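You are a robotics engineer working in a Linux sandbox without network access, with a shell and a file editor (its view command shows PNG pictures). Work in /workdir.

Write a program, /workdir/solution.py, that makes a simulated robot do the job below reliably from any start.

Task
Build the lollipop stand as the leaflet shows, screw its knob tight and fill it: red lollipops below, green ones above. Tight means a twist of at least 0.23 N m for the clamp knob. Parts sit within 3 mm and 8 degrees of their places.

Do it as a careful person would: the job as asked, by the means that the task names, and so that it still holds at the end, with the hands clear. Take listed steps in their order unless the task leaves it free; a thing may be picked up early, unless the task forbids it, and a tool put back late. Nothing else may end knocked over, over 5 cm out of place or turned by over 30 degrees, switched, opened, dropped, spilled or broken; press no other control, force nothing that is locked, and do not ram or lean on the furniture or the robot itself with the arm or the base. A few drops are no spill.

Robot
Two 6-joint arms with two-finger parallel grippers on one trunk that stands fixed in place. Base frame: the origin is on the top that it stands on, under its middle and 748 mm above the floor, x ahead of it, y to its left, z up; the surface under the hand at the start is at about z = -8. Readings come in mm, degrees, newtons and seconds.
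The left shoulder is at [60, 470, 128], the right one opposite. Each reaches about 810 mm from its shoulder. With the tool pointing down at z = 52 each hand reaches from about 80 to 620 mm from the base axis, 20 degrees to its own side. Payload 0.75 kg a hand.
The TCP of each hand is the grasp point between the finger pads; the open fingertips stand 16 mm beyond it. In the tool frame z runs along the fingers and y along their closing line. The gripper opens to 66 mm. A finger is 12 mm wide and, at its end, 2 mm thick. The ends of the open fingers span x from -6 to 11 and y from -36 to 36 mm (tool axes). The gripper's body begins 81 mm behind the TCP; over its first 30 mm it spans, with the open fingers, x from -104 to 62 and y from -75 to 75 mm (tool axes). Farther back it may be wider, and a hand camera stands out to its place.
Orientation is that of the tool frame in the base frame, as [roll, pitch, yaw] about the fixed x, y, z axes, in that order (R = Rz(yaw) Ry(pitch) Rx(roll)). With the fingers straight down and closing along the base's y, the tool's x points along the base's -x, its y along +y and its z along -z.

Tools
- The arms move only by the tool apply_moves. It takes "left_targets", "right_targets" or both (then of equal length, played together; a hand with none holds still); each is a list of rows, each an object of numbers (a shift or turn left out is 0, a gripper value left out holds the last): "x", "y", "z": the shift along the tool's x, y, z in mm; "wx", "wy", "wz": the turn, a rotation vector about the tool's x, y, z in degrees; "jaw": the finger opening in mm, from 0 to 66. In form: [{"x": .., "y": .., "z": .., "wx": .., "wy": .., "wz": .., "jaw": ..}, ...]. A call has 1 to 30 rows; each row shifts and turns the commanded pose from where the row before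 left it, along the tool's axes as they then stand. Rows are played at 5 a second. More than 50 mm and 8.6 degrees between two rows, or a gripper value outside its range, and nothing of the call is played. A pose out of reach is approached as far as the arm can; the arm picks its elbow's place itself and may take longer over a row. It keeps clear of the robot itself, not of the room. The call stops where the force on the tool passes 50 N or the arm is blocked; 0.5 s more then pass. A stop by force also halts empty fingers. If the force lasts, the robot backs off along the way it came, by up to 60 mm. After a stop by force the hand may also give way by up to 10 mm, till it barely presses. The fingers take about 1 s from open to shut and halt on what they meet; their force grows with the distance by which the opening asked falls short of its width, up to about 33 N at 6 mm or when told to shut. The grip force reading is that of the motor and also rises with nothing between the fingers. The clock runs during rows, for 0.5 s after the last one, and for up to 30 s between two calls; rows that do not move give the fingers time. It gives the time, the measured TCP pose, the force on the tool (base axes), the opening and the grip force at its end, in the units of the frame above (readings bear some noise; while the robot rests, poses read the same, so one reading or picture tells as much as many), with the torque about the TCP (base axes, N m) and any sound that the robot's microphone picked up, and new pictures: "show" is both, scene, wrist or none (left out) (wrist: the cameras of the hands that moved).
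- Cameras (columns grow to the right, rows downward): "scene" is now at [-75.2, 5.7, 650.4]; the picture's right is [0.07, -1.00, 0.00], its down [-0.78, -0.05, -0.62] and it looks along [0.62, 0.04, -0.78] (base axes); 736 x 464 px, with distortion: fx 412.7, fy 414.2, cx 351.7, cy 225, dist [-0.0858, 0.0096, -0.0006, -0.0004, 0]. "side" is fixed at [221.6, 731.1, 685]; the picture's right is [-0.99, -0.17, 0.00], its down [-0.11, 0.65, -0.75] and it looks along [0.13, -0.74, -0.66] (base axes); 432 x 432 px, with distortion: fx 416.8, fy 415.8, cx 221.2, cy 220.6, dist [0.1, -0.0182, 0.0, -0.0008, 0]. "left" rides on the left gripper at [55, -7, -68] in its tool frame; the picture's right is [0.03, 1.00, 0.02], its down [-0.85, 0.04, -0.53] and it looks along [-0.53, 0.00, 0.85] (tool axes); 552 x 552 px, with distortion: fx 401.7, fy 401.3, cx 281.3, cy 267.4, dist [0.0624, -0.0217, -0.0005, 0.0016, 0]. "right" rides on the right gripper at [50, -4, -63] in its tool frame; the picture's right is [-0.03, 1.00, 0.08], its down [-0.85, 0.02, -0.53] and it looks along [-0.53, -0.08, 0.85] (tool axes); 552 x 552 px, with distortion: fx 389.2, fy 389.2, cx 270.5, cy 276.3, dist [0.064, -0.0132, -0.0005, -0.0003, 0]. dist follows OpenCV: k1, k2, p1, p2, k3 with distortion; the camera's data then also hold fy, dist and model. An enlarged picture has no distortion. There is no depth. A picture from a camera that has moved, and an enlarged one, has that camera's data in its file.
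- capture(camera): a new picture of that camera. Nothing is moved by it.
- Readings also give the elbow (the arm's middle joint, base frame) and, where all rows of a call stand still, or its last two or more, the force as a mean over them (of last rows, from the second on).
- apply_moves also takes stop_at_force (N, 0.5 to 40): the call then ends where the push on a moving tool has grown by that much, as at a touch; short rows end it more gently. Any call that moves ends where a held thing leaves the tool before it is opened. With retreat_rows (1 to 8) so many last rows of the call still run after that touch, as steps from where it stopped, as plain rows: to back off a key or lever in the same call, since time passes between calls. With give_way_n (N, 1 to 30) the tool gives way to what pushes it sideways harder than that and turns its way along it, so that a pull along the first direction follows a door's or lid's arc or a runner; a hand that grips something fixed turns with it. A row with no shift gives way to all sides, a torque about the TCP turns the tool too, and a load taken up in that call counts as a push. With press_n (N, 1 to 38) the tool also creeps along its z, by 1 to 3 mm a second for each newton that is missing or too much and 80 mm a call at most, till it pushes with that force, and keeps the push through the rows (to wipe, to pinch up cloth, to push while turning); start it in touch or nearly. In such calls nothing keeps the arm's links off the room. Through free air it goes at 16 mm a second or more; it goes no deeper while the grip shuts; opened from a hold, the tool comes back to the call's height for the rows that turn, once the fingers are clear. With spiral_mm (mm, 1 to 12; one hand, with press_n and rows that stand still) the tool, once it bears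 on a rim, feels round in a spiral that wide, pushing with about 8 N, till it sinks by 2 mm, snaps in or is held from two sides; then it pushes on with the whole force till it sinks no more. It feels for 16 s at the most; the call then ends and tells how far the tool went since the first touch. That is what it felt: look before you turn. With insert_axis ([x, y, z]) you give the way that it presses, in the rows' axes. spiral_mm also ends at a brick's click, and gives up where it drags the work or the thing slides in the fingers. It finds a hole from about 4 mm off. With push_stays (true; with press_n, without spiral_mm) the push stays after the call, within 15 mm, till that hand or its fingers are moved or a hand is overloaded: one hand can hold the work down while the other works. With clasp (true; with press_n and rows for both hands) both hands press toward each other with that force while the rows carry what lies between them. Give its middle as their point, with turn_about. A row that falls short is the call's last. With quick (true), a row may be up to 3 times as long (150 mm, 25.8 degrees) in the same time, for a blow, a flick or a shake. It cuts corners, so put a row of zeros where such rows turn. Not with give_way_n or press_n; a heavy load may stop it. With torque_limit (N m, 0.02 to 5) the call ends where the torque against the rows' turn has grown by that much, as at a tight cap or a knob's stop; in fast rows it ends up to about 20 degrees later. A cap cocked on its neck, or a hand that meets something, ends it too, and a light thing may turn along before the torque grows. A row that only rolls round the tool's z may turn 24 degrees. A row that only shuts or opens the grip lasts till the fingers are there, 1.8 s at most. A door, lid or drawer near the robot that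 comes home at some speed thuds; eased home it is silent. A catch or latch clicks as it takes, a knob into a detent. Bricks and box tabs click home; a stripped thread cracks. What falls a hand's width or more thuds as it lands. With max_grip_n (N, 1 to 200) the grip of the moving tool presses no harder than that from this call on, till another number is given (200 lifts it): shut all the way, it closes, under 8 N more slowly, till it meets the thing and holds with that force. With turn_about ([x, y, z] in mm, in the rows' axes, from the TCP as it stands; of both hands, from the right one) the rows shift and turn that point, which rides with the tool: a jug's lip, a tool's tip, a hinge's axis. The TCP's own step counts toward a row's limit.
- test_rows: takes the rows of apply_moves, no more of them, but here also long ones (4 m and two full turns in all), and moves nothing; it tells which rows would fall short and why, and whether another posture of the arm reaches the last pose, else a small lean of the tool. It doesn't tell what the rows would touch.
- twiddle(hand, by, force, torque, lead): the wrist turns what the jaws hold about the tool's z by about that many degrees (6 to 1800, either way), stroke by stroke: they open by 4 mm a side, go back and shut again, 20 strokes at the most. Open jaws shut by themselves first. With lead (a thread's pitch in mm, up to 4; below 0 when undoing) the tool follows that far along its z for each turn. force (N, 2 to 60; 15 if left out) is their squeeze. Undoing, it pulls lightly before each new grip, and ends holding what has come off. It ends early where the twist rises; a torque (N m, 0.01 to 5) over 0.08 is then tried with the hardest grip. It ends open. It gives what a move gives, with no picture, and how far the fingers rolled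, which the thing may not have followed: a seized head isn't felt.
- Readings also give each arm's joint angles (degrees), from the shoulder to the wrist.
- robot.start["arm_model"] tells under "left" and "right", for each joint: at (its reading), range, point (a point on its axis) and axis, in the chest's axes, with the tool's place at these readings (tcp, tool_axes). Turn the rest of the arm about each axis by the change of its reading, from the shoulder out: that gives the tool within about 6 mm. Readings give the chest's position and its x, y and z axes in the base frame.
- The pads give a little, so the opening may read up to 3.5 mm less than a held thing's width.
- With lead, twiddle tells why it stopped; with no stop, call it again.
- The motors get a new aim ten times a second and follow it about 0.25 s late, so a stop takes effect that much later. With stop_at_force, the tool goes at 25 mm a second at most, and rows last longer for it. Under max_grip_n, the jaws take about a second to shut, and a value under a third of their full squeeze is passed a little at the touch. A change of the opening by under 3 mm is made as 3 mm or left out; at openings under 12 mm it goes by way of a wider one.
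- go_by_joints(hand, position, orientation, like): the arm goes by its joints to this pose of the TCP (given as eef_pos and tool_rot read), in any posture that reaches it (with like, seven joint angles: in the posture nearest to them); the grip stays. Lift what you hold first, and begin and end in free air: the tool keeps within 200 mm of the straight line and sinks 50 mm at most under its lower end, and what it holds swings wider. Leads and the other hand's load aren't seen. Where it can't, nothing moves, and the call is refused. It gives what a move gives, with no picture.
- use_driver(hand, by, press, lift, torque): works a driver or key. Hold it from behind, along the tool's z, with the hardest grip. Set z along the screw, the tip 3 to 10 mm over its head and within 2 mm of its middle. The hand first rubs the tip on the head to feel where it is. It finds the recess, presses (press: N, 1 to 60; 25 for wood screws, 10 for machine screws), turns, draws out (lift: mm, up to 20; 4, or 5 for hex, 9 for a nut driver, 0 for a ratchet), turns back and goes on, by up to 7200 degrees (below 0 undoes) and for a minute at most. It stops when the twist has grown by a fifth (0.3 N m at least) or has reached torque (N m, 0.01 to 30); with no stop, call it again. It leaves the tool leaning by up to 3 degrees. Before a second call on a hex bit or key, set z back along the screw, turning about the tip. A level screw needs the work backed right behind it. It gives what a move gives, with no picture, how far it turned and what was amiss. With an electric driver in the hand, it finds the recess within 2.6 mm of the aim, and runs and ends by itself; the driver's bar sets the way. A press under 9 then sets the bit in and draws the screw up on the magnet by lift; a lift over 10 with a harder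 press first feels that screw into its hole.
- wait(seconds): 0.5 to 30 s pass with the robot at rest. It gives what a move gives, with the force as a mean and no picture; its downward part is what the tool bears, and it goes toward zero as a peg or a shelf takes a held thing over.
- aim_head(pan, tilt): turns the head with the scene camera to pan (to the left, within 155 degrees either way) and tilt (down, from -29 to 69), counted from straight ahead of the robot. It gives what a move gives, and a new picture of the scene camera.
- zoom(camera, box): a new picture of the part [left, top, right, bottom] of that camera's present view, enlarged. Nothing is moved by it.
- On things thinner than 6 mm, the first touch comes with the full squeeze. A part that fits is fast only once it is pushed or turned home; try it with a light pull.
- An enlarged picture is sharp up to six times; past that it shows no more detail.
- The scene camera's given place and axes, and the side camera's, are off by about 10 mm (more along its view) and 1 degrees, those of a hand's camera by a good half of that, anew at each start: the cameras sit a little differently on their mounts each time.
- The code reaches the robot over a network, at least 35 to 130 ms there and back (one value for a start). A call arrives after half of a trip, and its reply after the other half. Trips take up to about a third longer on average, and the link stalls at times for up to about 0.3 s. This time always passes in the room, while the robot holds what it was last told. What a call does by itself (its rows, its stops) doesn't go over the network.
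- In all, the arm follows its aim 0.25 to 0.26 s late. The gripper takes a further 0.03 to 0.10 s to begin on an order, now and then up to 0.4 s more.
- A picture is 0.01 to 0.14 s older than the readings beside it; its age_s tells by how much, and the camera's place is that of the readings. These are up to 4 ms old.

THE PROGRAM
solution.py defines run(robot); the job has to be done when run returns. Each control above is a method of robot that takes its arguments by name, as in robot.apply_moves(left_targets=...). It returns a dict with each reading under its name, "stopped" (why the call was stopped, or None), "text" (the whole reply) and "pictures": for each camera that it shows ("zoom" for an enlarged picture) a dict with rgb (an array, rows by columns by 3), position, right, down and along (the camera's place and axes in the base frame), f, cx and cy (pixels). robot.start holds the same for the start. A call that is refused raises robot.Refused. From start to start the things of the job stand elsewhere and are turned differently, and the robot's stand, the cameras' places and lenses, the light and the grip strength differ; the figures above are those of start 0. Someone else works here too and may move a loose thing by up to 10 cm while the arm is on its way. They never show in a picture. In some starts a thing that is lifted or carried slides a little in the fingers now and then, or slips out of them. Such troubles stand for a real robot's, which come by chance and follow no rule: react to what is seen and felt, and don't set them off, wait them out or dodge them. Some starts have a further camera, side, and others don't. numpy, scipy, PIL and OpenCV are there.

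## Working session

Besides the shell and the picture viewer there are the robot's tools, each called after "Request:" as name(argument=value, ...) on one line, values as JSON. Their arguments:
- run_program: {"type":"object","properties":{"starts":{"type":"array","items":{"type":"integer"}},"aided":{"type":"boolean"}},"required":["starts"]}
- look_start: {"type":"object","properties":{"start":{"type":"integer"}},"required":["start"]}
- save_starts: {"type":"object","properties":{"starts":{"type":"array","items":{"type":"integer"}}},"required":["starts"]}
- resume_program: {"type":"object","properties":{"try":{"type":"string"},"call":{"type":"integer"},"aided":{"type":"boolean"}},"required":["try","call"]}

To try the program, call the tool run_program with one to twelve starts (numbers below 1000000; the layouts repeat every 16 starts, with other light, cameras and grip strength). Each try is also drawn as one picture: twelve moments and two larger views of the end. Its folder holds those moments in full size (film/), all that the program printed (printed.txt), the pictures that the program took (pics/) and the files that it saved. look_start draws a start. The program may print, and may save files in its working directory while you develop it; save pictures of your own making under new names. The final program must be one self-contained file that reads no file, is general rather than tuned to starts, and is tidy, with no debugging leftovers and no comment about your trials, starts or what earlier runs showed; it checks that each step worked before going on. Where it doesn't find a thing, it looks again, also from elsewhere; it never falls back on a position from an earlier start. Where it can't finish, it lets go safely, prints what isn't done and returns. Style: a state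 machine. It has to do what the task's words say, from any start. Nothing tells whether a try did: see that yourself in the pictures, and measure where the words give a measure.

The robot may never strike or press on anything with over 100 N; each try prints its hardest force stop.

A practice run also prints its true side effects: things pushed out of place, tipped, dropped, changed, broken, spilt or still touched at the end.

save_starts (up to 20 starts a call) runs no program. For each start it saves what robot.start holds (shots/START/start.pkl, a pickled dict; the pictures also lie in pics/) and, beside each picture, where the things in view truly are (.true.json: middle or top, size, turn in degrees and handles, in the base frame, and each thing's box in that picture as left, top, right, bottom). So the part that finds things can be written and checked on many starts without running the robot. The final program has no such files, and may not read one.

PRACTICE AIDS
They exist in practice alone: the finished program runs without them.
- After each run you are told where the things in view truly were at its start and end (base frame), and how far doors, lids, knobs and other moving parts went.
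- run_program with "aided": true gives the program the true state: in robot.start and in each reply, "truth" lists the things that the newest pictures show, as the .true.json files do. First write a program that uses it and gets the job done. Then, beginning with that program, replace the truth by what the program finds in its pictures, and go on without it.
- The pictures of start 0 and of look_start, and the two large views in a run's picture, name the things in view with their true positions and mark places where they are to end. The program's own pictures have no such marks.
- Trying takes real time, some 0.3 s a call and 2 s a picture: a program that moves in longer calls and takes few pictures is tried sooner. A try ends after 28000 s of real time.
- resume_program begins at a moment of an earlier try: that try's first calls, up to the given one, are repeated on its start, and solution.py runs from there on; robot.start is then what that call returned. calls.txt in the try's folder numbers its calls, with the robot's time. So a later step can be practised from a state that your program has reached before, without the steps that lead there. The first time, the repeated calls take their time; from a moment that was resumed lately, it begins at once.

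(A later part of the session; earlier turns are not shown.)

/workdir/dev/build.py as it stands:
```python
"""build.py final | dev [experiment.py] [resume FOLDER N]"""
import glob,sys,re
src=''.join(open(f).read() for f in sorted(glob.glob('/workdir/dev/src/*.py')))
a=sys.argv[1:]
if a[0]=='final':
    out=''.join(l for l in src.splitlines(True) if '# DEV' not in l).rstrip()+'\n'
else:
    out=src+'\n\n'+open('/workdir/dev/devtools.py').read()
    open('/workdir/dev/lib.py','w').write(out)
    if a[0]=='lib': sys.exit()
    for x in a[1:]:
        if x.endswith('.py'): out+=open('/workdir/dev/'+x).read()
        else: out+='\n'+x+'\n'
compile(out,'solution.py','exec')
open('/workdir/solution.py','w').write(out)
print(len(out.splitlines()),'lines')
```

```bash
cd /workdir/dev; cat src/90_job.py
```

```text
# ------------------------------------------------------------------------ state machine

ORDER = ["foot", *STACK, *["red"] * 4, *["green"] * 4]      # the leaflet's steps
ROUNDS = 16     # rounds of looking and trying that one step may take
STROKE = 300 * DEG      # by which the knob is turned with one grip
TIGHT = 0.23    # N m that the task asks for


def lower_end(thing):
    return thing.outward(-STICK * Z) if thing.kind in LOLLIPOPS else thing.place


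def off_seat(thing, seat):
    """How far the thing's lower end is from where it belongs."""
    return lower_end(thing) - lower_end(thing.at(seated(seat)))


def is_home(thing, seat):
    miss, rest = off_seat(thing, seat), THREAD if thing.kind == "knob" else 0
    return norm(miss[:2]) < 4 and miss[2] < rest + 4 and angle(thing.axis, Z) < 9 * DEG


def aligned(pose, seat, kind):
    """The thing's pose brought to the seat by the least turn."""
    goal = seated(seat)
    spin = turn_of(inv(goal) @ swung(pose, goal[:3, 2]))[2]
    if kind in SOCKETS:
        spin = round(spin / (90 * DEG)) * 90 * DEG
    return goal @ turn(Z * spin)


class Job:
    """Each state is a method that does its step, checks it and returns the next state."""

    def __init__(self, robot):
        self.robot, self.rig = robot, Rig(robot)
        self.survey = Survey(self.rig)
        self.calibrated = self.tight = False
        self.rounds = Counter()                 # for each step
        self.thing, self.seats = None, []       # what is being handled, and where it belongs
        self.take = self.leave = None           # the moves planned for it
        self.tries = 0                          # to mount it as it is held
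        self.twists = []                        # as read while the knob turned freely
        self.twist = 0.0                        # what the knob has borne
        self.jammed = False                     # whether the knob has got stiff too high up

    def run(self):
        state = self.calibrate
        state = getattr(self, getattr(self, "resume", "calibrate"))  # DEV
        while state:
            self.resume = state.__name__; trace("STATE", self.resume); snapshot(self); checkpoint(self)  # DEV
            try:
                state = state()
            except Exception as trouble:    # whatever it is, the hands must still be freed
                print(f"Setback in {state.__name__}: {trouble}")
                trace("SETBACK", trouble, "" if isinstance(trouble, (Setback, self.robot.Refused)) else "BUG " + traceback.format_exc().replace("\n", " | "))  # DEV
                state = self.recover if self.may_go_on() else self.give_up

    def missing(self):
        built = Counter(part.kind for part in self.survey.stand)
        return list((Counter(ORDER) - built).elements())

    def may_go_on(self):
        step = len(self.missing()), self.tight
        self.rounds[step] += 1
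        return self.rounds[step] <= ROUNDS

    # The states.

    def calibrate(self):
        """Raises the arms, and finds out where they and the cameras truly are."""
        rig = self.rig
        for arm in rig.arms:
            arm.anchor()
            raised = np.r_[arm.joints[0], PARKED[1:5], arm.joints[5]]
            arm.follow([arm.joints, raised], FAST)
            arm.follow([raised, PARKED], FAST)
        rig.things = [Body("headroom", np.eye(4))]
        calibration = Calibration(rig)
        calibration.find_marks()
        for arm in rig.arms:
            calibration.tour(arm)
        calibration.solve()
        rig.things = []
        self.survey.find_leaflet(calibration.album)
        self.calibrated = True
        return self.look

    def look(self):
        """Brings the model of the table up to date."""
        self.rig.park()
        self.survey.update()
        return self.choose if self.may_go_on() else self.give_up

    def choose(self):
        """Picks the thing for the next step."""
        survey = self.survey
        if self.leave and self.arm.load:
            return self.replan
        if survey.built("knob") and not self.tight:
            return self.steady
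        if not self.missing():
            return self.finish
        self.thing = min(survey.loose(self.missing()[0]), default=None,
                         key=lambda thing: survey.visits(thing) + len(survey.burdens(thing)))
        return self.inspect if self.thing else self.search

    def search(self):
        """Looks from elsewhere for a thing that the head does not see."""
        kind = self.missing()[0]
        if not self.survey.search(kind):
            raise Setback(f"no {kind} is to be found")
        return self.choose

    def inspect(self):
        """Takes a close look at the chosen thing."""
        self.thing = self.survey.inspect(self.thing)
        if self.thing is None:
            return self.look
        if self.thing.kind == "foot":
            self.survey.stand.append(self.thing)
            return self.choose
        return self.plan

    def plan(self):
        """Plans the thing's moves, or turns to another one that must first get out of its way."""
        survey, thing = self.survey, self.thing
        self.seats = free_seats(thing.kind, survey.stand) if thing.kind == self.missing()[0] else []
        planner = Planner(self.rig, thing, self.seats)
        in_the_way = [other for other in survey.burdens(thing) if survey.visits(other) < 4]
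        if not in_the_way:
            if plan := planner.plan():
                self.take, self.leave = plan
                return self.pick
            in_the_way = [other for other in survey.near(Crowd([thing]), [*STACK, *LOLLIPOPS], 30)
                          if other is not thing and survey.visits(other) < 2]
        if in_the_way:
            self.thing = min(in_the_way, key=survey.visits)
            return self.inspect
        if thing.kind in LOLLIPOPS and (move := planner.dragging()):
            trace("plan", thing.kind, "takes by the stick", move.cost, move.tool[:3, 2], move.site.way, move.opening)  # DEV
            self.take = self.leave = move
            return self.drag
        raise Setback(f"no hand can take the {thing.kind} where it lies")

    def pick(self):
        """Takes the thing and lifts it."""
        arm = self.arm
        arm.hold = self.close_on(self.thing, self.take)
        arm.load, self.tries = self.thing, 0
        self.survey.forget(self.thing)
        gripped = arm.tool
        for step in self.take.site.way:
            arm.slide(shift(step) @ gripped)
        return self.aim if self.leave.site.seat else self.lay

    def drag(self):
        """Draws a lollipop whose head no hand can get at away, its stick loose in the fingers."""
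        arm, way = self.arm, shift(self.take.site.way[0])
        self.approach(self.thing, self.take)
        arm.narrow(self.take.grasp.width + 2.5)
        arm.slide(way @ arm.tool, GENTLE)
        self.thing.pose = way @ self.thing.pose
        arm.grip(self.take.opening)
        self.rig.withdraw(arm)
        return self.look

    def replan(self):
        """Finds a new way to mount what is held or, failing that, to lay it down."""
        self.rig.travel(self.rig.other(self.arm), PARKED)
        planner = Planner(self.rig, self.thing, self.seats)
        grasp = self.leave.grasp._replace(hold=self.arm.hold)
        self.tries += 1
        leave = (self.tries < 4 and planner.mount(grasp)) or planner.lay(grasp)
        if leave is None:
            raise Setback(f"there is no place to lay the {self.thing.kind} down")
        self.leave = leave
        return self.aim if leave.site.seat else self.lay

    def lay(self):
        """Lays the load on the table."""
        leave, arm = self.leave, self.arm
        tool = leave.site.pose @ inv(arm.hold)
        self.rig.travel(arm, arm.reach(shift(leave.site.way[-1]) @ leave.tool))
        arm.settle(shift(10 * Z) @ tool)
        arm.slide(tool, GENTLE)
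        self.let_go()
        return self.look

    def aim(self):
        """Holds the load over its seat, and measures from two sides how it sits in the fingers."""
        rig, arm, leave = self.rig, self.arm, self.leave
        rig.travel(arm, arm.reach(shift(leave.site.way[-1]) @ leave.tool))
        arm.hold = inv(arm.tool) @ self.measured(arm.carried()[0]).pose
        as_planned = norm(turn_of(self.seated_tool() @ inv(leave.tool))) < 7 * DEG
        return self.insert if as_planned else self.replan

    def insert(self):
        """Lowers the load to its seat, and checks that it is there before it is let go."""
        arm, seat = self.arm, self.leave.site.seat
        for _ in range(3):
            arm.arrive(shift((seat.depth + 5) * Z) @ self.seated_tool(), Z, 0.7)
            held = arm.carried()[0]
            pictures = self.survey.on_stand(self.glance(), held)
            found, share = fit(held, pictures, self.survey.around(), 0.7, 0.5)
            trace("glance", found.place - held.place, turn_of(found.pose @ inv(held.pose)) / DEG, share, "off", off_seat(found, seat))  # DEV
            if share < 0.35:
                return self.again("has slid in the fingers")
            arm.hold = inv(arm.tool) @ found.pose
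            if norm(off_seat(found, seat)[:2]) < 0.8:
                break
        tool = self.seated_tool()
        rest = THREAD * self.thing.scale if self.thing.kind == "knob" else 0
        for height in np.linspace(seat.depth, rest - 2, math.ceil(seat.depth / 10) + 1)[1:]:
            goal = shift(height * Z) @ tool
            arm.slide(goal, GENTLE)
            trace("down", height, arm.tool[:3, 3] - goal[:3, 3], turn_of(arm.tool @ inv(tool)) / DEG, arm.reply[arm.side + "_force"], arm.opening)  # DEV
            if not self.work_in(goal, 3.5 + max(rest - height, 0)):
                break
        found = self.measured(arm.carried()[0])
        arm.hold = inv(arm.tool) @ found.pose
        trace("seated", off_seat(found, seat), found.axis)  # DEV
        return self.release if is_home(found, seat) else self.again("did not go home")

    def release(self):
        """Lets go of the load at its seat."""
        self.let_go()
        return self.verify

    def verify(self):
        """Checks that the thing stays in its seat with the hand off it."""
        thing, seat = self.thing, self.leave.site.seat
        thing.pose = self.measured(thing).pose
        trace("mounted", thing.kind, off_seat(thing, seat), thing.axis)  # DEV
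        if not is_home(thing, seat):
            site = Site(thing.pose, [(seat.depth + HOVER - off_seat(thing, seat)[2]) * Z])
            _, plan, _ = Planner(self.rig, thing, self.seats).options(site)
            if plan is None or not self.may_go_on():
                raise Setback(f"the {thing.kind} does not sit in its place")
            self.take, self.leave = plan
            return self.pick
        if thing.kind in STACK:
            thing.pose = aligned(thing.pose, seat, thing.kind)
        self.survey.stand.append(thing)
        return self.look

    def steady(self):
        """Holds the stand by a socket, so that it cannot turn along with the knob."""
        tier, knob = (self.survey.built(kind)[0] for kind in ("large tier", "knob"))
        ghosts = [Body("turning hand", knob.pose), *self.arm.bodies(self.over_knob(0))[4:]]
        move = Planner(self.rig, tier, more=ghosts).steadying(self.rig.other(self.arm))
        if move is None:
            raise Setback("the free hand cannot hold the stand")
        self.close_on(tier, move)
        self.twists = []
        return self.unscrew if self.jammed else self.screw

    def unscrew(self):
        """Turns a jammed knob back by one stroke."""
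        self.grip_knob(STROKE / 2)
        for _ in range(20):
            self.arm.roll(-STROKE / 20)
        self.jammed = False
        return self.screw

    def screw(self):
        """Turns the knob by one stroke, or till the twist rises."""
        arm = self.arm
        self.grip_knob(-STROKE / 2)
        while arm.joints[5] < STROKE / 2:
            arm.roll(STROKE / 20)
            self.twists.append(arm.twist)
            if arm.twist > min(np.median(self.twists), 0.1) + 0.15:
                trace("stiff", np.array(self.twists[-20:]))  # DEV
                return self.tighten
        trace("stroke", np.array(self.twists[-20:]), arm.tool[:3, 3], arm.reply[arm.side + "_force"], self.rig.other(arm).tool[:3, 3])  # DEV
        if len(self.twists) > 12 * 20:
            raise Setback("the knob turns without getting tight")
        return self.screw

    def tighten(self):
        """Turns the knob on in small steps, till the twist stays well over what is asked."""
        arm, twists = self.arm, [0, 0, 0]
        friction = np.clip(np.median(self.twists), 0, 0.1)
        self.grip_knob(-STROKE / 4)
        while len(twists) < 30 and min(twists[-3:]) < 1.6 * TIGHT and twists[-1] < 2.5 * TIGHT:
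            arm.roll((3 if twists[-1] < 1.6 * TIGHT else 1) * DEG)
            twists.append(arm.twist - friction)
            self.rig.other(arm).note(arm.reply); trace("twist", twists[-1], arm.joints[5] / DEG, arm.tool[:3, 3], arm.reply[arm.side + "_force"], self.rig.other(arm).tool[:3, 3], arm.reply[self.rig.other(arm).side + "_force"])  # DEV
        arm.roll(-4 * DEG)
        self.twist = max(map(min, zip(twists, twists[1:], twists[2:])))
        return self.check_knob if self.twist > 1.2 * TIGHT else self.screw

    def check_knob(self):
        """Lets go of the stand, and checks that the knob has come down on the small tier."""
        self.open_up(self.arm)
        self.open_up(self.rig.other(self.arm))
        knob = self.survey.built("knob")[0]
        gap = off_seat(self.measured(knob), self.leave.site.seat)[2]
        trace("knob gap", gap, self.twist, len(self.twists))  # DEV
        self.jammed = gap > 3
        if self.jammed:
            raise Setback("the knob is stiff before it is down")
        print(f"The knob is tight with a twist of {self.twist:.2f} N m.")
        self.tight = True
        return self.look

    def recover(self):
        """After a setback: finds out whether the load is still held, and frees the hands."""
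        if not self.calibrated:
            return self.calibrate
        if self.leave and self.arm.load and not self.arm.holds(self.leave.grasp.width):
            print(f"The {self.thing.kind} has slipped out of the fingers.")
            seat, lost = self.leave.site.seat, self.arm.carried()[0]
            if seat and norm(off_seat(lost, seat)[:2]) < 5:
                self.arm.hold = inv(self.arm.tool) @ aligned(lost.pose, seat, lost.kind)
                return self.release
            self.arm.load = None
        self.free_hands()
        return self.look

    def finish(self):
        """The job is done, and the arms are parked."""
        print("The stand is built, tight and filled.")

    def give_up(self):
        """Lays down what is held, draws the hands back and tells what is not done."""
        self.seats = []
        for _ in range(4):
            try:
                self.free_hands()
                if self.leave and self.arm.load:
                    self.replan()
                    self.lay()
                self.rig.park()
                break
            except Exception as trouble:
                print(f"Setback in clearing the hands: {trouble}")
        print("Not done:", ", ".join(self.missing() + ["tightening the knob"] * (not self.tight)))

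    # What the states share.

    @property
    def arm(self):
        return self.leave.grasp.arm

    def approach(self, thing, move):
        """Brings the open fingers round the thing if it is still there.  Gives its pose."""
        rig, arm = self.rig, move.grasp.arm
        rig.tried.append(move.tool)
        rig.travel(rig.other(arm), PARKED)
        arm.grip(move.opening)
        rig.travel(arm, arm.reach(move.tool @ shift(-BACK * Z)))
        picture = rig.picture(arm)
        found, share = fit(thing.at(move.site.pose), [picture], self.survey.around(thing),
                           (1.5, 1.5, 0), 0)
        trace("pre-grasp", found.place - thing.place, share)  # DEV
        show("pregrasp", [picture], [found])  # DEV
        if share < 0.2:
            raise Setback(f"the {thing.kind} is no longer where it was")
        arm.arrive(found.pose @ inv(move.grasp.hold), -move.tool[:3, 2], 1.0)
        return found.pose

    def close_on(self, thing, move):
        """Grips the thing.  Gives its pose in the tool frame."""
        arm, hold, width, _ = move.grasp
        pose = self.approach(thing, move)
        if thing.kind in LOLLIPOPS:
            arm.clasp(width)
        else:
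            arm.grip(0, max_grip_n=FIRM)
        trace("grip", arm.opening, width, arm.reply[arm.side + "_finger_force"])  # DEV
        if not arm.holds(width):
            arm.grip(move.opening)
            raise Setback(f"the fingers did not close on the {thing.kind}")
        miss = (inv(arm.tool) @ pose @ inv(hold))[:3, 3]
        return shift(miss * (1, 0, 1)) @ hold

    def over_knob(self, height, roll=0.0):
        """The joint angles with which the hand is that far over its grip on the knob."""
        knob = self.survey.built("knob")[0]
        joints = self.arm.solve(knob.pose @ shift((24 + height) * Z) @ turn(Y * math.pi))
        if joints is None:
            raise Setback("the knob is out of reach")
        return np.r_[joints[:5], roll]

    def grip_knob(self, roll):
        """Takes a new grip on the knob, and bears down on it lightly."""
        rig, arm = self.rig, self.arm
        self.open_up(arm)
        arm.grip(self.leave.opening)
        rig.travel(arm, self.over_knob(35, roll))
        picture = rig.picture(arm)
        if not self.survey.fit_stand([picture], [self.survey.stand[0].pose], 2):
            raise Setback("the stand is no longer where it was")
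        show("screw", [picture], self.survey.stand)  # DEV
        arm.arrive(arm.tool_at(self.over_knob(0, roll)), Z, 1.0)
        arm.grip(0, max_grip_n=FIRM)
        if not arm.holds(self.leave.grasp.width):
            raise Setback("the fingers did not close on the knob")
        arm.slide(shift(-4 * Z) @ arm.tool, GENTLE)

    def seated_tool(self):
        """The tool's pose that brings the load to its seat, as it is held now."""
        hold = self.arm.hold
        return aligned(self.leave.tool @ hold, self.leave.site.seat, self.thing.kind) @ inv(hold)

    def scene(self):
        """The middle and the radius of a ball round the stand and a load over it."""
        foot = self.survey.stand[0]
        return foot.outward(105 * Z), 125 * foot.scale

    def glance(self):
        """Pictures of the stand by the head and by the free hand, from where that is."""
        return [self.rig.close_up(*self.scene(), arm) for arm in (None, self.rig.other(self.arm))]

    def measured(self, thing):
        """The thing at its seat or over it, fitted from two sides against the stand."""
        survey, arm, leave, seat = self.survey, self.arm, self.leave, self.leave.site.seat
        mouth = lower_end(thing.at(seated(seat))) + (seat.depth + 2) * Z
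        points = np.vstack([np.linspace(mouth, mouth + 36 * Z, 14),
                            mouth + 12 * np.array([X, Y, -X, -Y]), landmarks(seat.bearer, 6)])
        ghosts = arm.bodies(arm.reach(leave.tool))[2:]
        ghosts += arm.bodies(arm.reach(leave.tool @ shift(-BACK * Z)))[2:]
        pictures = survey.views(self.rig.other(arm), thing, points, self.glance(), self.scene(),
                                (12, 45), ghosts)
        pictures = survey.on_stand(pictures, thing)
        found, share = survey.refit(thing, pictures)
        trace("measured", found.place - thing.place, turn_of(found.pose @ inv(thing.pose)) / DEG if thing.kind not in LOLLIPOPS else found.axis, len(pictures), share)  # DEV
        show("measured", pictures, [found, *survey.stand])  # DEV
        if share < 0.33:
            survey.forget(thing)
            raise Setback(f"the {thing.kind} is not to be seen at its seat")
        return found

    def work_in(self, goal, lag):
        """Where the load has stuck on its way down, stirs it lightly.  Tells whether it went."""
        arm = self.arm
        for radius in (1.5, 2.5):
            if arm.tool[2, 3] - goal[2, 3] < lag:
                break
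            twist = 3 * radius * DEG if self.thing.kind in SOCKETS else 0
            load = goal @ arm.hold
            poses = [nudged(load, np.r_[radius * math.cos(phase), radius * math.sin(phase), 0,
                                        0, 0, twist * math.sin(phase)]) @ inv(arm.hold)
                     for phase in np.arange(0, 361, 45) * DEG]
            path = [arm.reach(pose, -3 * DEG) for pose in (goal, *poses, goal)]
            arm.follow([joints for joints in path if joints is not None], GENTLE)
            trace("stirred", radius, arm.tool[:3, 3] - goal[:3, 3])  # DEV
        return arm.tool[2, 3] - goal[2, 3] < lag

    def again(self, why):
        """Lifts the load off its seat for another try."""
        print(f"The {self.thing.kind} {why}.")
        seat = self.leave.site.seat
        rise = seat.depth + HOVER - off_seat(self.arm.carried()[0], seat)[2]
        self.arm.slide(shift(rise * Z) @ self.arm.tool)
        return self.replan

    def let_go(self):
        arm = self.arm
        arm.load.pose = arm.carried()[0].pose
        self.rig.things.append(arm.load)
        arm.load = None
        arm.grip(self.leave.opening)
        self.rig.withdraw(arm)

    def open_up(self, arm):
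        """Frees a hand that holds on to something or is near things."""
        if arm.squeezes and not arm.load:
            arm.grip(arm.opening + 12)
        self.rig.withdraw(arm)

    def free_hands(self):
        for arm in sorted(self.rig.arms, key=lambda arm: -arm.tool[2, 3]):
            self.open_up(arm)


def run(robot):
    robot = Recorder(robot)  # DEV
    Job(robot).run()
```

```bash
cd /workdir/dev; cat src/20_shapes.py src/80_planner.py; cat x3.py
```

```text
# ------------------------------------------------------------------------------ shapes

HEAD = 12.0             # radius of a lollipop's head
STICK = 69.5            # from the middle of the head to the end of the stick
LYING = 81 * DEG        # how far a lollipop is tipped when it lies on the table
DISC = 4.3              # thickness of a tier's disc
HUB = 26.8              # height of a tier's hub, and of the knob
SOCKET = 25.5           # height of a socket's mouth over the tier's underside
COLLAR = 38.6           # height of the foot's collar, on which the large tier rests
SLEEVE = 40.6           # height of the sleeve
THREAD = 6.5            # how far the knob is screwed down
POST = 148.0            # height of the foot with its post and stud
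SOCKETS = {"large tier": [63.4 * unit(x * X + y * Y) for x in (-1, 1) for y in (-1, 1)],
           "small tier": [35.4 * way for way in (X, Y, -X, -Y)]}
STACK = {"large tier": COLLAR, "sleeve": COLLAR + HUB, "small tier": COLLAR + HUB + SLEEVE,
         "knob": COLLAR + 2 * HUB + SLEEVE}
BEARERS = {"red": "large tier", "green": "small tier"}


def hole(radius, height, sides, at=(0, 0)):
    """The dark mouth of a hole, which shows in pictures but takes up no room."""
    return lathe([(radius, height - 0.05), (radius, height + 0.05)], sides, "hole", at)


def tier_shape(kind, radius, colour):
    solids = [lathe([(radius, 0), (radius, DISC)], 48, colour),
              lathe([(15.1, DISC), (15.1, HUB)], 24, colour), hole(8.5, HUB, 4), hole(8.5, 0, 4)]
    for place in SOCKETS[kind]:
        solids += [lathe([(6.2, DISC), (6.2, SOCKET)], 14, colour, place),
                   hole(4.3, SOCKET, 10, place)]
    return solids


def lollipop_shape(colour):
    return [lathe([(4.7, 11.4), (10, 7), (HEAD, 0), (10.5, -6.2), (2.3, -15)], 14, colour),
            lathe([(2.3, -15), (5.4, -21)], 8, colour),
            lathe([(1.7, -STICK), (1.7, -21)], 10, "white")]


def head_shape(colour):
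    arc = np.arange(12, 180, 26) * DEG
    return [lathe(1.02 * HEAD * np.c_[np.sin(arc), np.cos(arc)], 14, colour)]


def finger_shape(side):
    def section(z, xs, ys):
        return [(x, side * y, z) for x in xs for y in ys]
    knuckle = section(-25, (-23, 16), (2.5, 22))
    return [Solid(section(16, (-4.5, 6.5), (0, 2)) + knuckle, margin=0.8),
            Solid(knuckle + section(-50, (-31, 26), (4, 29)) + section(-72, (-25, 20), (6, 29)),
                  margin=1.5)]


SHAPES = {
    "foot": [lathe([(61.5, 0), (61.5, 9.5), (12.8, 21.5)], 48, "red"),
             lathe([(12.8, 21.5), (12.8, COLLAR)], 20, "red"),
             lathe([(8.1, COLLAR), (8.1, 126), (4.6, 130.5)], 4, "metal"),
             lathe([(3.7, 130.5), (3.7, POST - 1)], 10, "metal")],
    "large tier": tier_shape("large tier", 75.0, "yellow"),
    "small tier": tier_shape("small tier", 45.0, "blue"),
    "sleeve": [lathe([(13.5, 0), (13.5, SLEEVE)], 24, "white"),
               hole(8.8, 0, 16), hole(8.8, SLEEVE, 16)],
    "knob": [lathe([(14.8, 0), (14.8, 21.7), (11.8, HUB)], 24, "black"), hole(4.2, 0, 10)],
    "red": lollipop_shape("red"),
    "green": lollipop_shape("green"),
    "red head": head_shape("red"),
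    "green head": head_shape("green"),
    "holder": [box((-101, 101), (-21, 21), (0, 13), "wood")]
    + [lathe([(6.6, 13), (6.6, 35.7)], 12, "white", (x, 0)) for x in (-81, -27, 27, 81)],
    "leaflet": [prism([(0, 4.7), (2.5, 3), (152.5, 263), (150, 264.7)], 210, "white", 2),
                prism([(1, 0), (194, 0), (194, 3), (1, 3)], 210),
                prism([(3, 0), (194, 0), (150, 255)], 130)],
    "table": [box((-300, 1000), (-900, 900), (-50, 0))],
    "headroom": [box((-300, 1000), (-900, 900), (0, 190)), box((450, 1000), (-900, 900), (0, 350))],
    "room": [lathe([(51, -20), (51, 0)], 20), lathe([(46, 0), (46, 40), (38, 56)], 20),
             prism([(-32, 0), (32, 0), (18, 70), (-46, 70)], 32, margin=5),
             prism([(-46, 70), (18, 70), (-88, 600), (-152, 600)], 32, margin=20),
             box((-200, -60), (-60, 60), (640, 760), margin=50),
             box((790, 900), (-900, 900), (0, 900)), box((-300, 900), (680, 900), (0, 900)),
             box((-300, 900), (-900, -680), (0, 900))],
    "reserve": [lathe([(57, 0), (57, 45), (45, 66)], 20)],
    "mount": [box((-200, 105), (-105, 105), (-148, -128)),
              Solid([(x, y * side, z) for x, y in ((-200, 102), (56, 102), (102, 56))
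                     for side in (-1, 1) for z in (-128, -118)]),
              lathe([(75, -128), (75, -50), (55, 20)], 12, margin=25)],
    "upper arm": [box((-25, 25), (-50, 50), (0, 320), margin=10),
                  box((0, 85), (-50, 50), (275, 325), margin=10)],
    "forearm": [box((-28, 28), (-50, 50), (-25, 200), margin=10),
                lathe([(45, 200), (45, 320)], 8, margin=10)],
    "hand": [box((-35, 27), (-77, 77), (-100, -69), margin=3),
             box((-42, 35), (-35, 35), (-225, -100), margin=5),
             box((-118, -40), (-25, 38), (-140, -92), margin=4)],
    "turning hand": [lathe([(28, 5), (62, 60), (62, 95)], 12), lathe([(85, 85), (128, 110), (128, 250)], 12)],
    "camera": [box((-14, 14), (-14, 14), (-28, 0), margin=3)],
    "left finger": finger_shape(1),
    "right finger": finger_shape(-1),
}


# ---------------------------------------------------------------------------- planning

BACK = 55.0     # length of the straight way on which open fingers come and go
HOVER = 20.0    # how far over the post or socket a load is looked at
RESERVE = Body("reserve", np.eye(4))    # round the robot's trunk, which it takes no hand into

# Where on its axis a thing is gripped, how wide it is there, how far beyond the TCP that is, the
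# tool's headings and tilts to try as it rests on the table, in degrees, and what the grip costs.
Grip = namedtuple("Grip", "height width bite headings tilts risk", defaults=[0])
GRIPS = {
    "large tier": [Grip(18, 30.2, 8, range(0, 90, 15), (35, 28, 42, 15, 0))],
    "small tier": [Grip(18, 30.2, 7, (45, 30, 60, 0), (0, 15, 30, 42))],
    "sleeve": [Grip(27, 27.0, 5, [0], (0, 15, 30, 45, 60, 90))],
    "knob": [Grip(14, 29.6, 6, [0], (0, 15, 30, 45, 60, 90, 135))],
    **dict.fromkeys(LOLLIPOPS, [
        Grip(0, None, 9, (0, 18, -18, 36, -36), (38, 28, 47, 60, 81, *range(15, -61, -15))),
        Grip(0, None, 11.5, range(-48, 49, 12), range(-70, 111, 15), 0.25),
        Grip(0, None, 11.5, (-62, -55, 55, 62), range(-70, 111, 10), 0.5)]),
}
STICK_GRIPS = [Grip(height, 3.4, bite, [0], tilts) for height in range(-28, -60, -6)
               for bite, tilts in ((12.5, [0]), (14, (20, -20)), (15.5, (40, -40, 55, -55)))]
SOCKET_GRIP = Grip(18, 12.4, 9, (0, 25, -25, 50, -50), (45, 35, 55))

# A grasp is an arm, the thing's pose in its tool frame, and the width between its fingers.
Grasp = namedtuple("Grasp", "arm hold width risk", defaults=[0])
# A seat is a place in the frame of the part that bears it, and how deep a thing goes in there.
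Seat = namedtuple("Seat", "bearer place depth")
# A site is a thing's pose, and the shifts that lead from it into free air.
Site = namedtuple("Site", "pose way seat", defaults=[None])
# A move takes or leaves a thing at a site.
Move = namedtuple("Move", "cost grasp site tool opening")


def grasps(thing, grip, arms, place=0 * Z):
    """The ways to hold the thing with a grip on its axis or at a place beside it."""
    axes = shift(-thing.place) @ thing.pose @ turn(Z * math.atan2(place[1], place[0]))
    if thing.kind in LOLLIPOPS:
        axes = axes @ turn(-Y * LYING)
    for tilt, heading, flip in itertools.product(grip.tilts, grip.headings, (0, math.pi)):
        tool = (shift(thing.outward(place + grip.height * Z)) @ axes @ turn(Z * heading * DEG)
                @ turn(Y * (180 + tilt) * DEG) @ turn(Z * flip) @ shift(-grip.bite * Z))
        hold = inv(tool) @ thing.pose
        width = grip.width or np.ptp(thing.solids[0].corners @ hold[1, :3])
        for arm in arms:
            yield Grasp(arm, hold, width * thing.scale, grip.risk)


def free_seats(kind, stand):
    """Where on the stand a thing of that kind belongs."""
    if kind in STACK:
        return [Seat(stand[0], STACK[kind] * Z, (POST - STACK[kind]) * stand[0].scale)]
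    tier = next(part for part in stand if part.kind == BEARERS[kind])
    seats = [Seat(tier, place + (DISC + STICK) * Z, (SOCKET - DISC) * tier.scale)
             for place in SOCKETS[tier.kind]]
    return [seat for seat in seats
            if all(norm(part.place - seated(seat)[:3, 3]) > HEAD for part in stand)]


def seated(seat):
    return seat.bearer.pose @ shift(seat.place * seat.bearer.scale)


def cheapest(moves):
    return min(filter(None, moves), key=lambda move: move.cost, default=None)


def tightness(room, enough):
    return max(1 - room / enough, 0) ** 2


class Planner:
    """Finds how one thing can be taken, and how it can be brought to a seat or laid down."""

    def __init__(self, rig, thing, seats=(), more=()):
        self.rig, self.thing = rig, thing
        self.others = [other for other in (*rig.room[1:], *rig.things, *more) if other is not thing]
        self.obstacles = {arm: Crowd(self.others + rig.other(arm).bodies(PARKED))
                          for arm in rig.arms}
        self.grasps = [grasp for grip in GRIPS[thing.kind] for grasp in grasps(thing, grip, rig.arms)]
        self.goals = [Site(seated(seat), [(seat.depth + HOVER) * Z], seat) for seat in seats]
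        self.mounts = {}

    def rate(self, grasp, site):
        """The move at the site with that grasp, or None if the arm cannot make it."""
        arm, tool, path = grasp.arm, site.pose @ inv(grasp.hold), []
        if tool[2, 2] > 0:
            return None
        for step in (0 * Z, -BACK * tool[:3, 2], *site.way, site.way[-1] / 2):
            path.append(arm.reach(shift(step) @ tool, 2 * DEG))
            if path[-1] is None or abs(path[-1] - path[0]).max() > 50 * DEG:
                return None
        strain = grasp.risk + 0.7 * tightness(min(map(arm.leeway, path)), 14 * DEG)
        strain += 0.5 * sum(norm((tool - old)[:3] / (0.5, 0.5, 0.5, 12)) < 1 for old in self.rig.tried)
        beneath, moves = Crowd([self.thing.at(site.pose), self.rig.table, RESERVE]), []
        spares = [(18, strain), (9, strain + 0.15)]
        if norm(tool[:2, 3]) < 100:     # fingers that are wide open keep farther from the trunk
            spares.append((62 - grasp.width, strain + 0.2))
        if grasp.width < 5:             # a stick, which a finger may nudge
            spares.append((5, strain + 0.5))
        for spare, cost in spares:
            hand = Crowd(arm.bodies(path[0], grasp.width + spare)[:4], -BACK * tool[:3, 2])
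            own = hand.gap(beneath, 3)
            room = hand.gap(self.obstacles[arm], 7) if own > 0.2 else 0
            if room > 0.2:
                cost += 0.4 * tightness(own, 3) + tightness(room, 7)
                moves.append(Move(cost, grasp, site, tool, grasp.width + spare))
            if room == 7:
                break
        if not moves:
            return None
        *limbs, upper_arm = arm.bodies(path[0], grasp.width)
        room = Crowd(limbs[:4]).gap(Crowd([upper_arm]), 7)
        for a, b in zip([0 * Z, *site.way], site.way):
            swept = Crowd([limb.at(shift(a) @ limb.pose) for limb in limbs], b - a)
            room = swept.gap(self.obstacles[arm], room)
        move = cheapest(moves)
        return move._replace(cost=move.cost + tightness(room, 7)) if room > 0.2 else None

    def best(self, grasp, sites):
        """The cheapest move at any of the sites, with the thing turned about its axis at will."""
        best, spins = None, range(0, 360, 90 if self.thing.kind in SOCKETS else 15)
        for spin, site in itertools.product(spins, sites):
            turned = site._replace(pose=site.pose @ turn(Z * spin * DEG))
            best = cheapest([best, self.rate(grasp, turned)])
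            if best and best.cost < 0.05:
                break
        return best

    def mount(self, grasp):
        """The move that brings the thing to a seat with that grasp, or None."""
        screws = self.thing.kind != "knob" or grasp.hold[2, 2] < -0.999
        if id(grasp) not in self.mounts:
            self.mounts[id(grasp)] = self.best(grasp, self.goals) if screws else None
        return self.mounts[id(grasp)]

    def options(self, site):
        """The moves that take the thing at the site, and the cheapest pair that mounts it."""
        takes, best, least = [], None, math.inf
        for grasp in self.grasps:
            if least < 0.25 or any(take.cost < 1.5 * grasp.risk for take in takes):
                break
            if take := self.best(grasp, [site]):
                takes.append(take)
                mount = take.cost < least and self.mount(grasp)
                if mount and take.cost + mount.cost < least:
                    best, least = (take, mount), take.cost + mount.cost
        return sorted(takes, key=lambda take: take.cost), best, least

    def steadying(self, arm):
        """The move by which the arm holds the thing, a tier, by a socket, or None."""
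        return cheapest(self.rate(grasp, Site(self.thing.pose, [0 * Z]))
                        for place in SOCKETS[self.thing.kind]
                        for grasp in grasps(self.thing, SOCKET_GRIP, [arm], place))

    def dragging(self):
        """The move that draws the thing, a lollipop, by its stick to where it is freer, or None."""
        thing, others = self.thing, Crowd(self.others)

        def freedom(way):
            return min(Crowd([thing.at(shift(part * way) @ thing.pose)]).gap(others, 35) / part
                       for part in (0.2, 0.4, 0.7, 1))

        ways = sorted((put(turn(Z * heading * DEG), 35 * X + Z) for heading in range(0, 360, 20)),
                      key=freedom, reverse=True)
        takes = (self.best(grasp, [Site(thing.pose, [Z])]) for grip in STICK_GRIPS
                 for grasp in grasps(thing, grip, self.rig.arms))
        return cheapest(self.rate(take.grasp, take.site._replace(way=[way]))
                        for take in filter(None, takes) for way in ways[:4])

    def way_out(self):
        """Straight up, or first out from under whatever is not to be moved."""
        fixed = Crowd([other for other in self.others if other.kind not in LOLLIPOPS])
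        for length, heading in itertools.product((0, 15, 30, 45, 60, 80), range(0, 360, 30)):
            aside = put(turn(Z * heading * DEG), length * X)
            raised = self.thing.at(shift(aside + 6 * Z) @ self.thing.pose)
            if Crowd([raised], 45 * Z).gap(fixed, 5) > (4 if length else 0.01):
                return [aside + Z, aside + 50 * Z] if length else [50 * Z]
        return [50 * Z]

    def spots(self, slant=0, count=400):
        """Sites on the table with free room round them, first near its middle.

        A lollipop may be off its lying pose by up to that slant, and then topples a little."""
        others, kind = Crowd(self.others), self.thing.kind
        for ease in np.linspace(0, 1, count):
            tip = 0 if self.thing.axis[2] > -0.5 else 90 * DEG
            if kind in LOLLIPOPS:
                tip = LYING + slant * RANDOM.uniform(-0.5, 1)
            place = [250, 0, 0] + RANDOM.uniform(-1, 1, 3) * (130 + 40 * ease, 200 + 200 * ease, 0)
            pose = turn(Z * RANDOM.uniform(0, 2 * math.pi)) @ turn(Y * tip)
            body = resting(self.thing.at(shift(place) @ pose), self.rig.level + 1.5)
            room = 55 - 35 * ease
            if Crowd([body], 200 * Z).gap(others, room) >= room:
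                yield Site(body.pose, [40 * Z])

    def lay(self, grasp):
        """A move that lays the thing down as it is held, or None."""
        sites = itertools.chain(*(self.spots(slant * DEG, 200) for slant in (0, 30, 80)))
        return cheapest(itertools.islice(filter(None, (self.best(grasp, [site]) for site in sites)), 6))

    def plan(self):
        """A move that takes the thing and one that mounts it or lays it down better, or None."""
        takes, direct, cost = self.options(Site(self.thing.pose, self.way_out()))
        best, least, tried = direct, cost - 0.5, 0
        for site in self.spots():
            if not takes or least < takes[0].cost + 0.3 + 0.05 * tried:
                break
            for take in (takes[0], takes[RANDOM.integers(len(takes))]):
                if lay := self.best(take.grasp, [site]):
                    onward = min(self.options(site)[2], 3) if self.goals else 0
                    if take.cost + lay.cost + onward < least:
                        best, least = (take, lay), take.cost + lay.cost + onward
                    tried += 1
                    break
            tried += 0.25
        if takes and not best and (lay := self.lay(takes[0].grasp)):
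            best = takes[0], lay
        trace("plan", self.thing.kind, "takes", len(takes), "direct", cost, "tried", tried, *([*[(m.grasp.arm.side, round(m.cost, 2), m.site.pose[:3, 3].round(), m.tool[:3, 2]) for m in best], "axis", best[0].grasp.hold[:3, 2], "width", best[0].grasp.width, "way", *best[0].site.way] if best else []))  # DEV
        return best



def snapshot(obj): pass
def checkpoint(obj): pass
def run(robot):
    robot = Recorder(robot); job = Job(robot); sv = job.survey
    job.calibrate(); job.look(); job.choose(); job.inspect()
    todo = [t for kind in LOLLIPOPS for t in sorted(sv.loose(kind), key=lambda t: -Crowd([t]).gap(sv.around(t), 50) + 0.1 * norm(t.place - (300, 0, 0)))[:2]]
    for thing in todo:
        job.thing = thing
        try:
            job.inspect()
            job.take, job.leave = Planner(job.rig, job.thing).plan()
            arm = job.arm; width = job.take.grasp.width; out = []
            def say(tag=""): out.append("%s%.1f/%.1f" % (tag, arm.opening - width, arm.reply[arm.side + "_finger_force"]))
            job.close_on(job.thing, job.take); say("|")
            at = arm.tool
            for k in range(4):
                try:
                    arm.slide(shift(15 * Z) @ at); say()
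                    arm.slide(shift(1 * Z) @ at, GENTLE); say()
                except Setback as e:
                    say("!")
                    arm.slide(shift(1 * Z) @ at, GENTLE); say()
                arm.grip(job.take.opening)
                if k < 3:
                    arm.clasp(width); say("|")
            print(job.thing.kind, job.thing.place.round(), arm.side[0], "%.1f" % width, " ".join(out))
            job.rig.withdraw(arm)
        except Setback as e:
            print(thing.kind, e, arm.opening - width); job.recover()
    job.rig.park()
```

```bash
cd /workdir/dev; cat t46.py; for s in 119 15 163; do echo == $s; cat ../runs/061_start$s/printed.txt | cut -c1-260; grep -n "touch" ../runs/061_start$s/trace.txt | cut -c1-100; done
```

```text
import sys
from lib import *
f,side,lo,hi=sys.argv[1:5]
for n in range(int(lo),int(hi)+1):
    nm,k,r=load_call('/workdir/runs/'+f,n)
    if isinstance(r,dict) and 'left_grip_width' in r and side+'_targets' in k: print(n,len(k[side+'_targets']),'jaw' in k[side+'_targets'][0] and round(k[side+'_targets'][0]['jaw'],1),r['t'],r[side+'_eef_pos'],r[side+'_grip_width'],r[side+'_finger_force'],r[side+'_force'],r['stopped'] or '',r.get('sound') or '')
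== 119
red [ 288. -371.    7.] r 25.6 |-0.6/2.5 -0.6/2.6 -0.6/2.4 |-3.8/1.9 -3.8/3.8 -3.8/3.6 |-3.8/2.9 -3.8/2.4 -3.8/2.4 |-3.2/1.5 -3.2/1.6 -3.2/1.2
red [396.  77.   8.] l 25.1 |1.2/2.5 1.0/2.5 1.0/2.4 |0.6/3.4 0.6/3.1 0.6/2.9 |1.2/1.9 -0.5/2.7 -0.5/2.1 |-0.1/3.0 -0.3/2.2 -0.3/3.1
green the right arm stopped: stopped in row 1 (right hand): the held thing left the tool; the commanded pose is now the measured one -0.20683461380457757
green [388. 493.   6.] l 25.1 |1.0/2.4 1.0/2.6 1.0/2.8 |1.2/3.4 1.2/2.3 1.2/2.6 |-0.3/3.3 -0.1/2.8 -0.1/3.1 |-0.7/8.6 -0.1/2.8 -0.1/2.3
32:[156 t194 c27]   touch 0.66 1.10
34:[175 t215 c27]   touch -0.04 1.80
35:[200 t245 c27]   touch -2.64 1.10
45:[255 t325 c33]   touch 2.27 1.50
47:[268 t341 c33]   touch 1.57 1.10
48:[281 t358 c33]   touch 1.37 1.40
49:[297 t376 c33]   touch 0.87 1.00
59:[330 t426 c38]   touch 0.89 1.80
61:[340 t439 c38]   touch 1.69 0.80
62:[356 t458 c38]   touch 0.59 1.60
71:[402 t526 c41]   touch 2.17 1.30
73:[412 t538 c41]   touch 2.27 1.40
74:[425 t554 c41]   touch 1.87 1.70
75:[438 t570 c41]   touch 1.17 1.20
== 15
red [146. 143.   3.] l 24.4 |-0.3/3.4 -0.3/3.4 -0.3/2.7 |-0.3/3.1 -0.3/3.1 -0.3/3.2 |0.8/1.7 0.1/2.0 0.1/1.9 |-0.6/3.5 -0.6/3.4 -0.6/3.3
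red [440. 136.   3.] l 24.2 |-0.7/7.8 -3.5/3.1 -3.5/3.2 |-3.1/1.8 -3.1/1.8 -3.1/1.8 |-3.8/3.1 -3.8/2.8 -3.8/2.6 |-3.1/1.3 -3.1/1.6 -3.1/1.7
green the left arm stopped: stopped in row 1 (left hand): the held thing left the tool; the commanded pose is now the measured one -0.39757450968680885
green [ 183. -180.    4.] r 24.2 |-1.1/2.9 -1.1/3.5 -1.1/3.0 |-1.1/3.6 -1.1/3.4 -1.1/3.9 |-1.1/2.8 -1.1/3.4 -1.1/3.3 |-0.7/2.4 -0.7/2.1 -0.7/2.4
31:[159 t181 c27]   touch 1.05 1.00
33:[175 t199 c28]   touch 0.75 1.90
34:[188 t216 c28]   touch 1.05 0.90
35:[204 t235 c28]   touch 0.75 1.20
44:[239 t291 c32]   touch -0.10 1.30
46:[290 t349 c32]   touch -2.80 1.10
56:[351 t430 c35]   touch 2.00 3.20
58:[364 t446 c35]   touch 0.30 1.10
59:[377 t462 c35]   touch -0.10 1.60
67:[420 t525 c39]   touch 0.30 1.10
69:[439 t548 c39]   touch -0.40 1.10
70:[458 t570 c39]   touch -0.40 1.80
71:[477 t591 c40]   touch -0.40 1.40
== 163
red [453.  89.   5.] l 23.6 |-0.3/3.4 -0.3/3.0 -0.5/3.1 |-1.1/3.7 -1.3/3.7 -1.3/3.8 |-0.5/3.8 -0.5/4.0 -0.5/4.1 |-0.5/4.1 -0.5/3.6 -0.5/3.9
Traceback (most recent call last):
  File "solution.py", line 2447, in run
    job.take, job.leave = Planner(job.rig, job.thing).plan()
    ^^^^^^^^^^^^^^^^^^^
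TypeError: cannot unpack non-iterable NoneType object
31:[167 t211 c27]   touch 0.50 0.80
33:[183 t229 c27]   touch -0.50 1.90
34:[199 t246 c27]   touch 0.30 1.50
35:[215 t265 c27]   touch 0.10 2.00
```

```bash
cd /workdir/dev; export OMP_NUM_THREADS=1; python3 build.py lib >/dev/null; python3 t46.py 061_start119 right 148 205 | cut -c1-130; echo; python3 t46.py 061_start15 left 228 246 | cut -c1-130
```

```text
148 1 34.0 183.9 [290.6, -375.0, 14.9] 34.1 0.1 [0.0, 0.9, 2.1]  
149 1 31.1 185.2 [290.6, -375.0, 14.9] 30.9 0.0 [-0.2, 0.4, 2.8]  
150 1 28.7 186.5 [290.0, -374.9, 14.3] 27.9 0.0 [-1.9, -0.5, 1.3]  
151 1 32.9 187.5 [289.4, -374.5, 13.4] 33.0 0.0 [-1.1, 0.1, 1.0]  
152 1 30.0 188.8 [289.4, -374.6, 13.3] 30.0 0.0 [2.8, 0.2, 0.5]  
153 1 27.8 190.1 [289.4, -374.6, 13.3] 27.0 0.0 [2.3, -0.3, 0.2]  
154 1 32.0 191.1 [289.4, -374.6, 13.3] 32.0 0.1 [2.5, -0.5, 0.6]  
155 1 29.0 192.4 [289.4, -374.6, 13.3] 29.0 0.1 [1.8, 0.3, 0.6]  
156 1 26.8 193.7 [289.4, -374.6, 13.3] 26.3 1.1 [2.7, -0.1, 2.4]  
157 1 31.3 194.7 [289.4, -374.6, 13.3] 31.2 0.1 [2.7, 1.4, 1.2]  
158 1 0.0 195.9 [289.4, -374.6, 13.3] 25.0 2.5 [2.4, 1.1, 2.8]  
159 5 False 197.4 [288.3, -374.8, 28.4] 25.0 2.6 [-0.3, 0.6, -6.4]  
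160 8 False 199.6 [289.0, -375.4, 14.7] 25.0 2.4 [1.1, -0.8, 3.2]  
161 1 43.6 200.6 [288.2, -375.2, 14.3] 43.9 0.1 [2.9, 0.3, 1.4]  
162 1 31.6 201.6 [288.2, -375.2, 14.3] 32.0 0.0 [0.4, -0.4, 2.7]  
163 1 29.8 202.4 [288.2, -375.2, 14.3] 29.0 0.1 [0.1, -0.2, 2.5]  
164 1 34.0 203.2 [288.1, -375.4, 13.3] 34.1 0.0 [3.0, -0.8, 1.3]  
165 1 31.1 204.0 [287.9, -375.1, 13.5] 30.9 0.1 [0.4, -0.4, 1.7]  
166 1 28.7 205.3 [287.7, -375.1, 13.7] 27.9 0.1 [-2.4, -0.2, 1.3]  
167 1 32.9 206.3 [287.7, -375.1, 13.7] 33.0 0.1 [2.8, -1.0, 0.7]  
168 1 30.0 207.6 [287.8, -375.1, 13.6] 30.0 0.0 [3.5, 0.6, 0.5]  
169 1 27.8 208.9 [287.9, -375.1, 13.6] 27.0 0.1 [2.6, -0.1, 0.5]  
170 1 32.0 209.8 [287.9, -375.1, 13.5] 32.0 0.2 [3.0, -0.2, 0.5]  
171 1 29.0 211.1 [288.0, -375.1, 13.5] 29.0 0.0 [3.1, -1.0, 0.8]  
172 1 26.8 212.4 [287.8, -375.1, 13.6] 26.1 0.3 [-1.8, 0.6, 1.9]  
173 1 31.1 213.4 [287.8, -375.1, 13.6] 31.1 0.0 [-1.3, -0.1, 1.6]  
174 1 28.1 214.2 [287.4, -375.0, 13.9] 28.1 0.1 [-3.4, -0.4, 1.0]  
175 1 25.9 215.0 [287.4, -375.0, 13.9] 25.6 1.8 [2.2, -0.7, 1.9]  
176 1 30.6 216.0 [287.5, -375.0, 13.9] 30.6 0.2 [2.0, 0.1, 0.8]  
177 1 0.0 217.8 [287.5, -374.9, 13.8] 21.8 1.9 [3.3, -1.5, 1.0]  
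178 5 False 219.4 [288.7, -375.1, 30.0] 21.8 3.8 [2.4, -0.3, -4.4]  
179 9 False 221.8 [289.4, -375.0, 14.3] 21.8 3.6 [1.8, -0.1, 3.8]  
180 1 43.6 223.0 [289.2, -374.6, 13.8] 43.8 0.0 [1.0, 0.9, 2.2]  
181 1 31.6 224.0 [289.2, -374.6, 13.8] 31.9 0.0 [-0.7, 0.1, 1.5]  
182 1 29.7 224.8 [289.2, -374.6, 13.8] 28.9 0.1 [0.5, -0.4, 1.5]  
183 1 33.9 225.6 [289.2, -374.6, 13.8] 33.8 0.0 [0.6, -0.4, 2.4]  
184 1 30.8 226.9 [289.1, -374.5, 13.7] 30.8 0.1 [0.0, 0.1, 4.0]  
185 1 28.6 228.2 [289.0, -374.3, 13.3] 27.8 0.1 [0.0, -0.2, 3.0]  
186 1 32.8 229.2 [288.8, -374.4, 13.3] 32.8 0.1 [0.6, 0.4, 1.0]  
187 1 29.8 230.5 [288.8, -374.4, 13.3] 29.8 0.2 [0.0, -0.9, 3.0]  
188 1 27.6 231.8 [288.3, -374.7, 13.0] 26.8 0.2 [4.7, -0.2, 0.2]  
189 1 31.8 233.2 [288.3, -374.6, 13.0] 31.9 0.0 [0.8, -0.4, 0.6]  
190 1 28.9 234.5 [288.3, -374.6, 13.0] 28.9 0.0 [0.4, -0.2, -0.2]  
191 1 26.7 235.8 [288.6, -374.7, 12.8] 25.7 0.0 [-0.4, -0.2, -0.7]  
192 1 30.7 236.7 [288.6, -374.7, 12.8] 30.8 0.0 [-0.3, 0.0, -1.1]  
193 1 27.8 238.0 [288.6, -374.7, 12.8] 27.8 0.1 [-0.5, 0.8, 0.0]  
194 1 25.6 239.3 [288.6, -374.7, 12.8] 24.8 0.1 [-0.2, 0.2, 0.0]  
195 1 29.8 240.3 [288.6, -374.6, 12.8] 29.8 0.2 [-0.2, -0.2, -1.3]  
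196 1 26.8 241.6 [288.6, -374.7, 12.8] 26.8 0.0 [0.6, -0.3, -1.2]  
197 1 24.6 242.4 [288.6, -374.7, 12.8] 23.8 0.1 [-0.2, -0.3, 0.3]  
198 1 28.8 243.2 [288.7, -374.5, 12.9] 28.9 0.1 [-0.3, 0.3, 1.0]  
199 1 25.9 244.0 [288.6, -374.6, 12.8] 25.7 0.1 [-0.9, 0.7, -0.7]  
200 1 23.5 245.3 [288.6, -374.7, 12.8] 23.0 1.1 [0.0, -0.3, -0.4]  
201 1 28.0 246.3 [288.6, -374.7, 12.8] 27.9 0.0 [-0.7, -0.2, -0.2]  
202 1 0.0 247.5 [288.6, -374.7, 12.8] 21.8 2.9 [-0.1, -0.2, 0.5]  
203 5 False 249.1 [287.4, -374.4, 28.8] 21.8 2.4 [-1.4, -0.4, -5.4]  
204 8 False 251.3 [290.0, -374.8, 14.2] 21.8 2.4 [2.3, -1.3, 3.1]  
205 1 43.6 252.4 [289.6, -374.5, 14.2] 43.8 0.0 [1.7, 0.1, 2.4]  

228 7 False 278.8 [435.9, 129.6, 9.4] 42.8 0.1 [0.4, -1.9, 1.6]  
229 1 30.2 279.8 [435.9, 129.5, 9.0] 29.9 0.0 [0.9, -1.9, 2.6]  
230 1 27.7 280.6 [435.7, 130.9, 7.6] 26.9 0.1 [2.1, -1.8, 2.0]  
231 1 31.9 281.6 [435.7, 130.9, 7.5] 32.0 0.1 [-2.5, 2.6, 1.6]  
232 1 29.0 282.8 [435.7, 130.9, 7.5] 28.9 0.1 [-2.4, 3.0, 1.9]  
233 1 26.7 284.1 [435.7, 130.9, 7.5] 25.8 0.0 [-1.0, 2.8, 2.0]  
234 1 30.8 285.1 [435.7, 130.9, 7.5] 30.9 0.0 [-2.3, 1.3, 1.2]  
235 1 27.9 286.6 [435.7, 130.9, 7.5] 27.9 0.2 [-2.4, 2.9, 1.5]  
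236 1 25.7 287.4 [435.7, 130.9, 7.5] 24.8 0.4 [-1.1, 2.3, 1.7]  
237 1 29.8 288.4 [435.7, 130.9, 7.5] 29.9 0.3 [-2.5, 1.7, 1.4]  
238 1 26.9 289.7 [435.7, 130.9, 7.5] 26.9 0.1 [-2.5, 2.0, 1.9]  
239 1 24.7 290.9 [435.7, 130.9, 7.5] 24.1 1.3 [-2.1, 2.1, 1.2]  
240 1 29.1 291.9 [435.7, 130.9, 7.5] 29.2 0.0 [-1.4, 1.6, 2.3]  
241 1 0.0 292.9 [435.7, 130.9, 7.5] 23.5 7.8 [-1.6, 2.0, 1.7]  
242 5 False 295.0 [435.6, 129.4, 23.1] 20.7 3.1 [0.6, -2.0, -6.4]  
243 8 False 297.2 [436.5, 130.9, 9.9] 20.7 3.2 [0.6, 0.3, 3.5]  
244 1 42.2 298.3 [436.3, 130.7, 8.1] 42.5 0.2 [0.8, -1.9, 2.7]  
245 1 30.2 299.3 [435.6, 131.8, 6.7] 30.6 0.0 [-6.0, 7.9, 1.8]  
246 1 28.4 300.6 [435.4, 132.2, 6.7] 27.5 0.0 [-5.9, 6.9, 0.6]  
```

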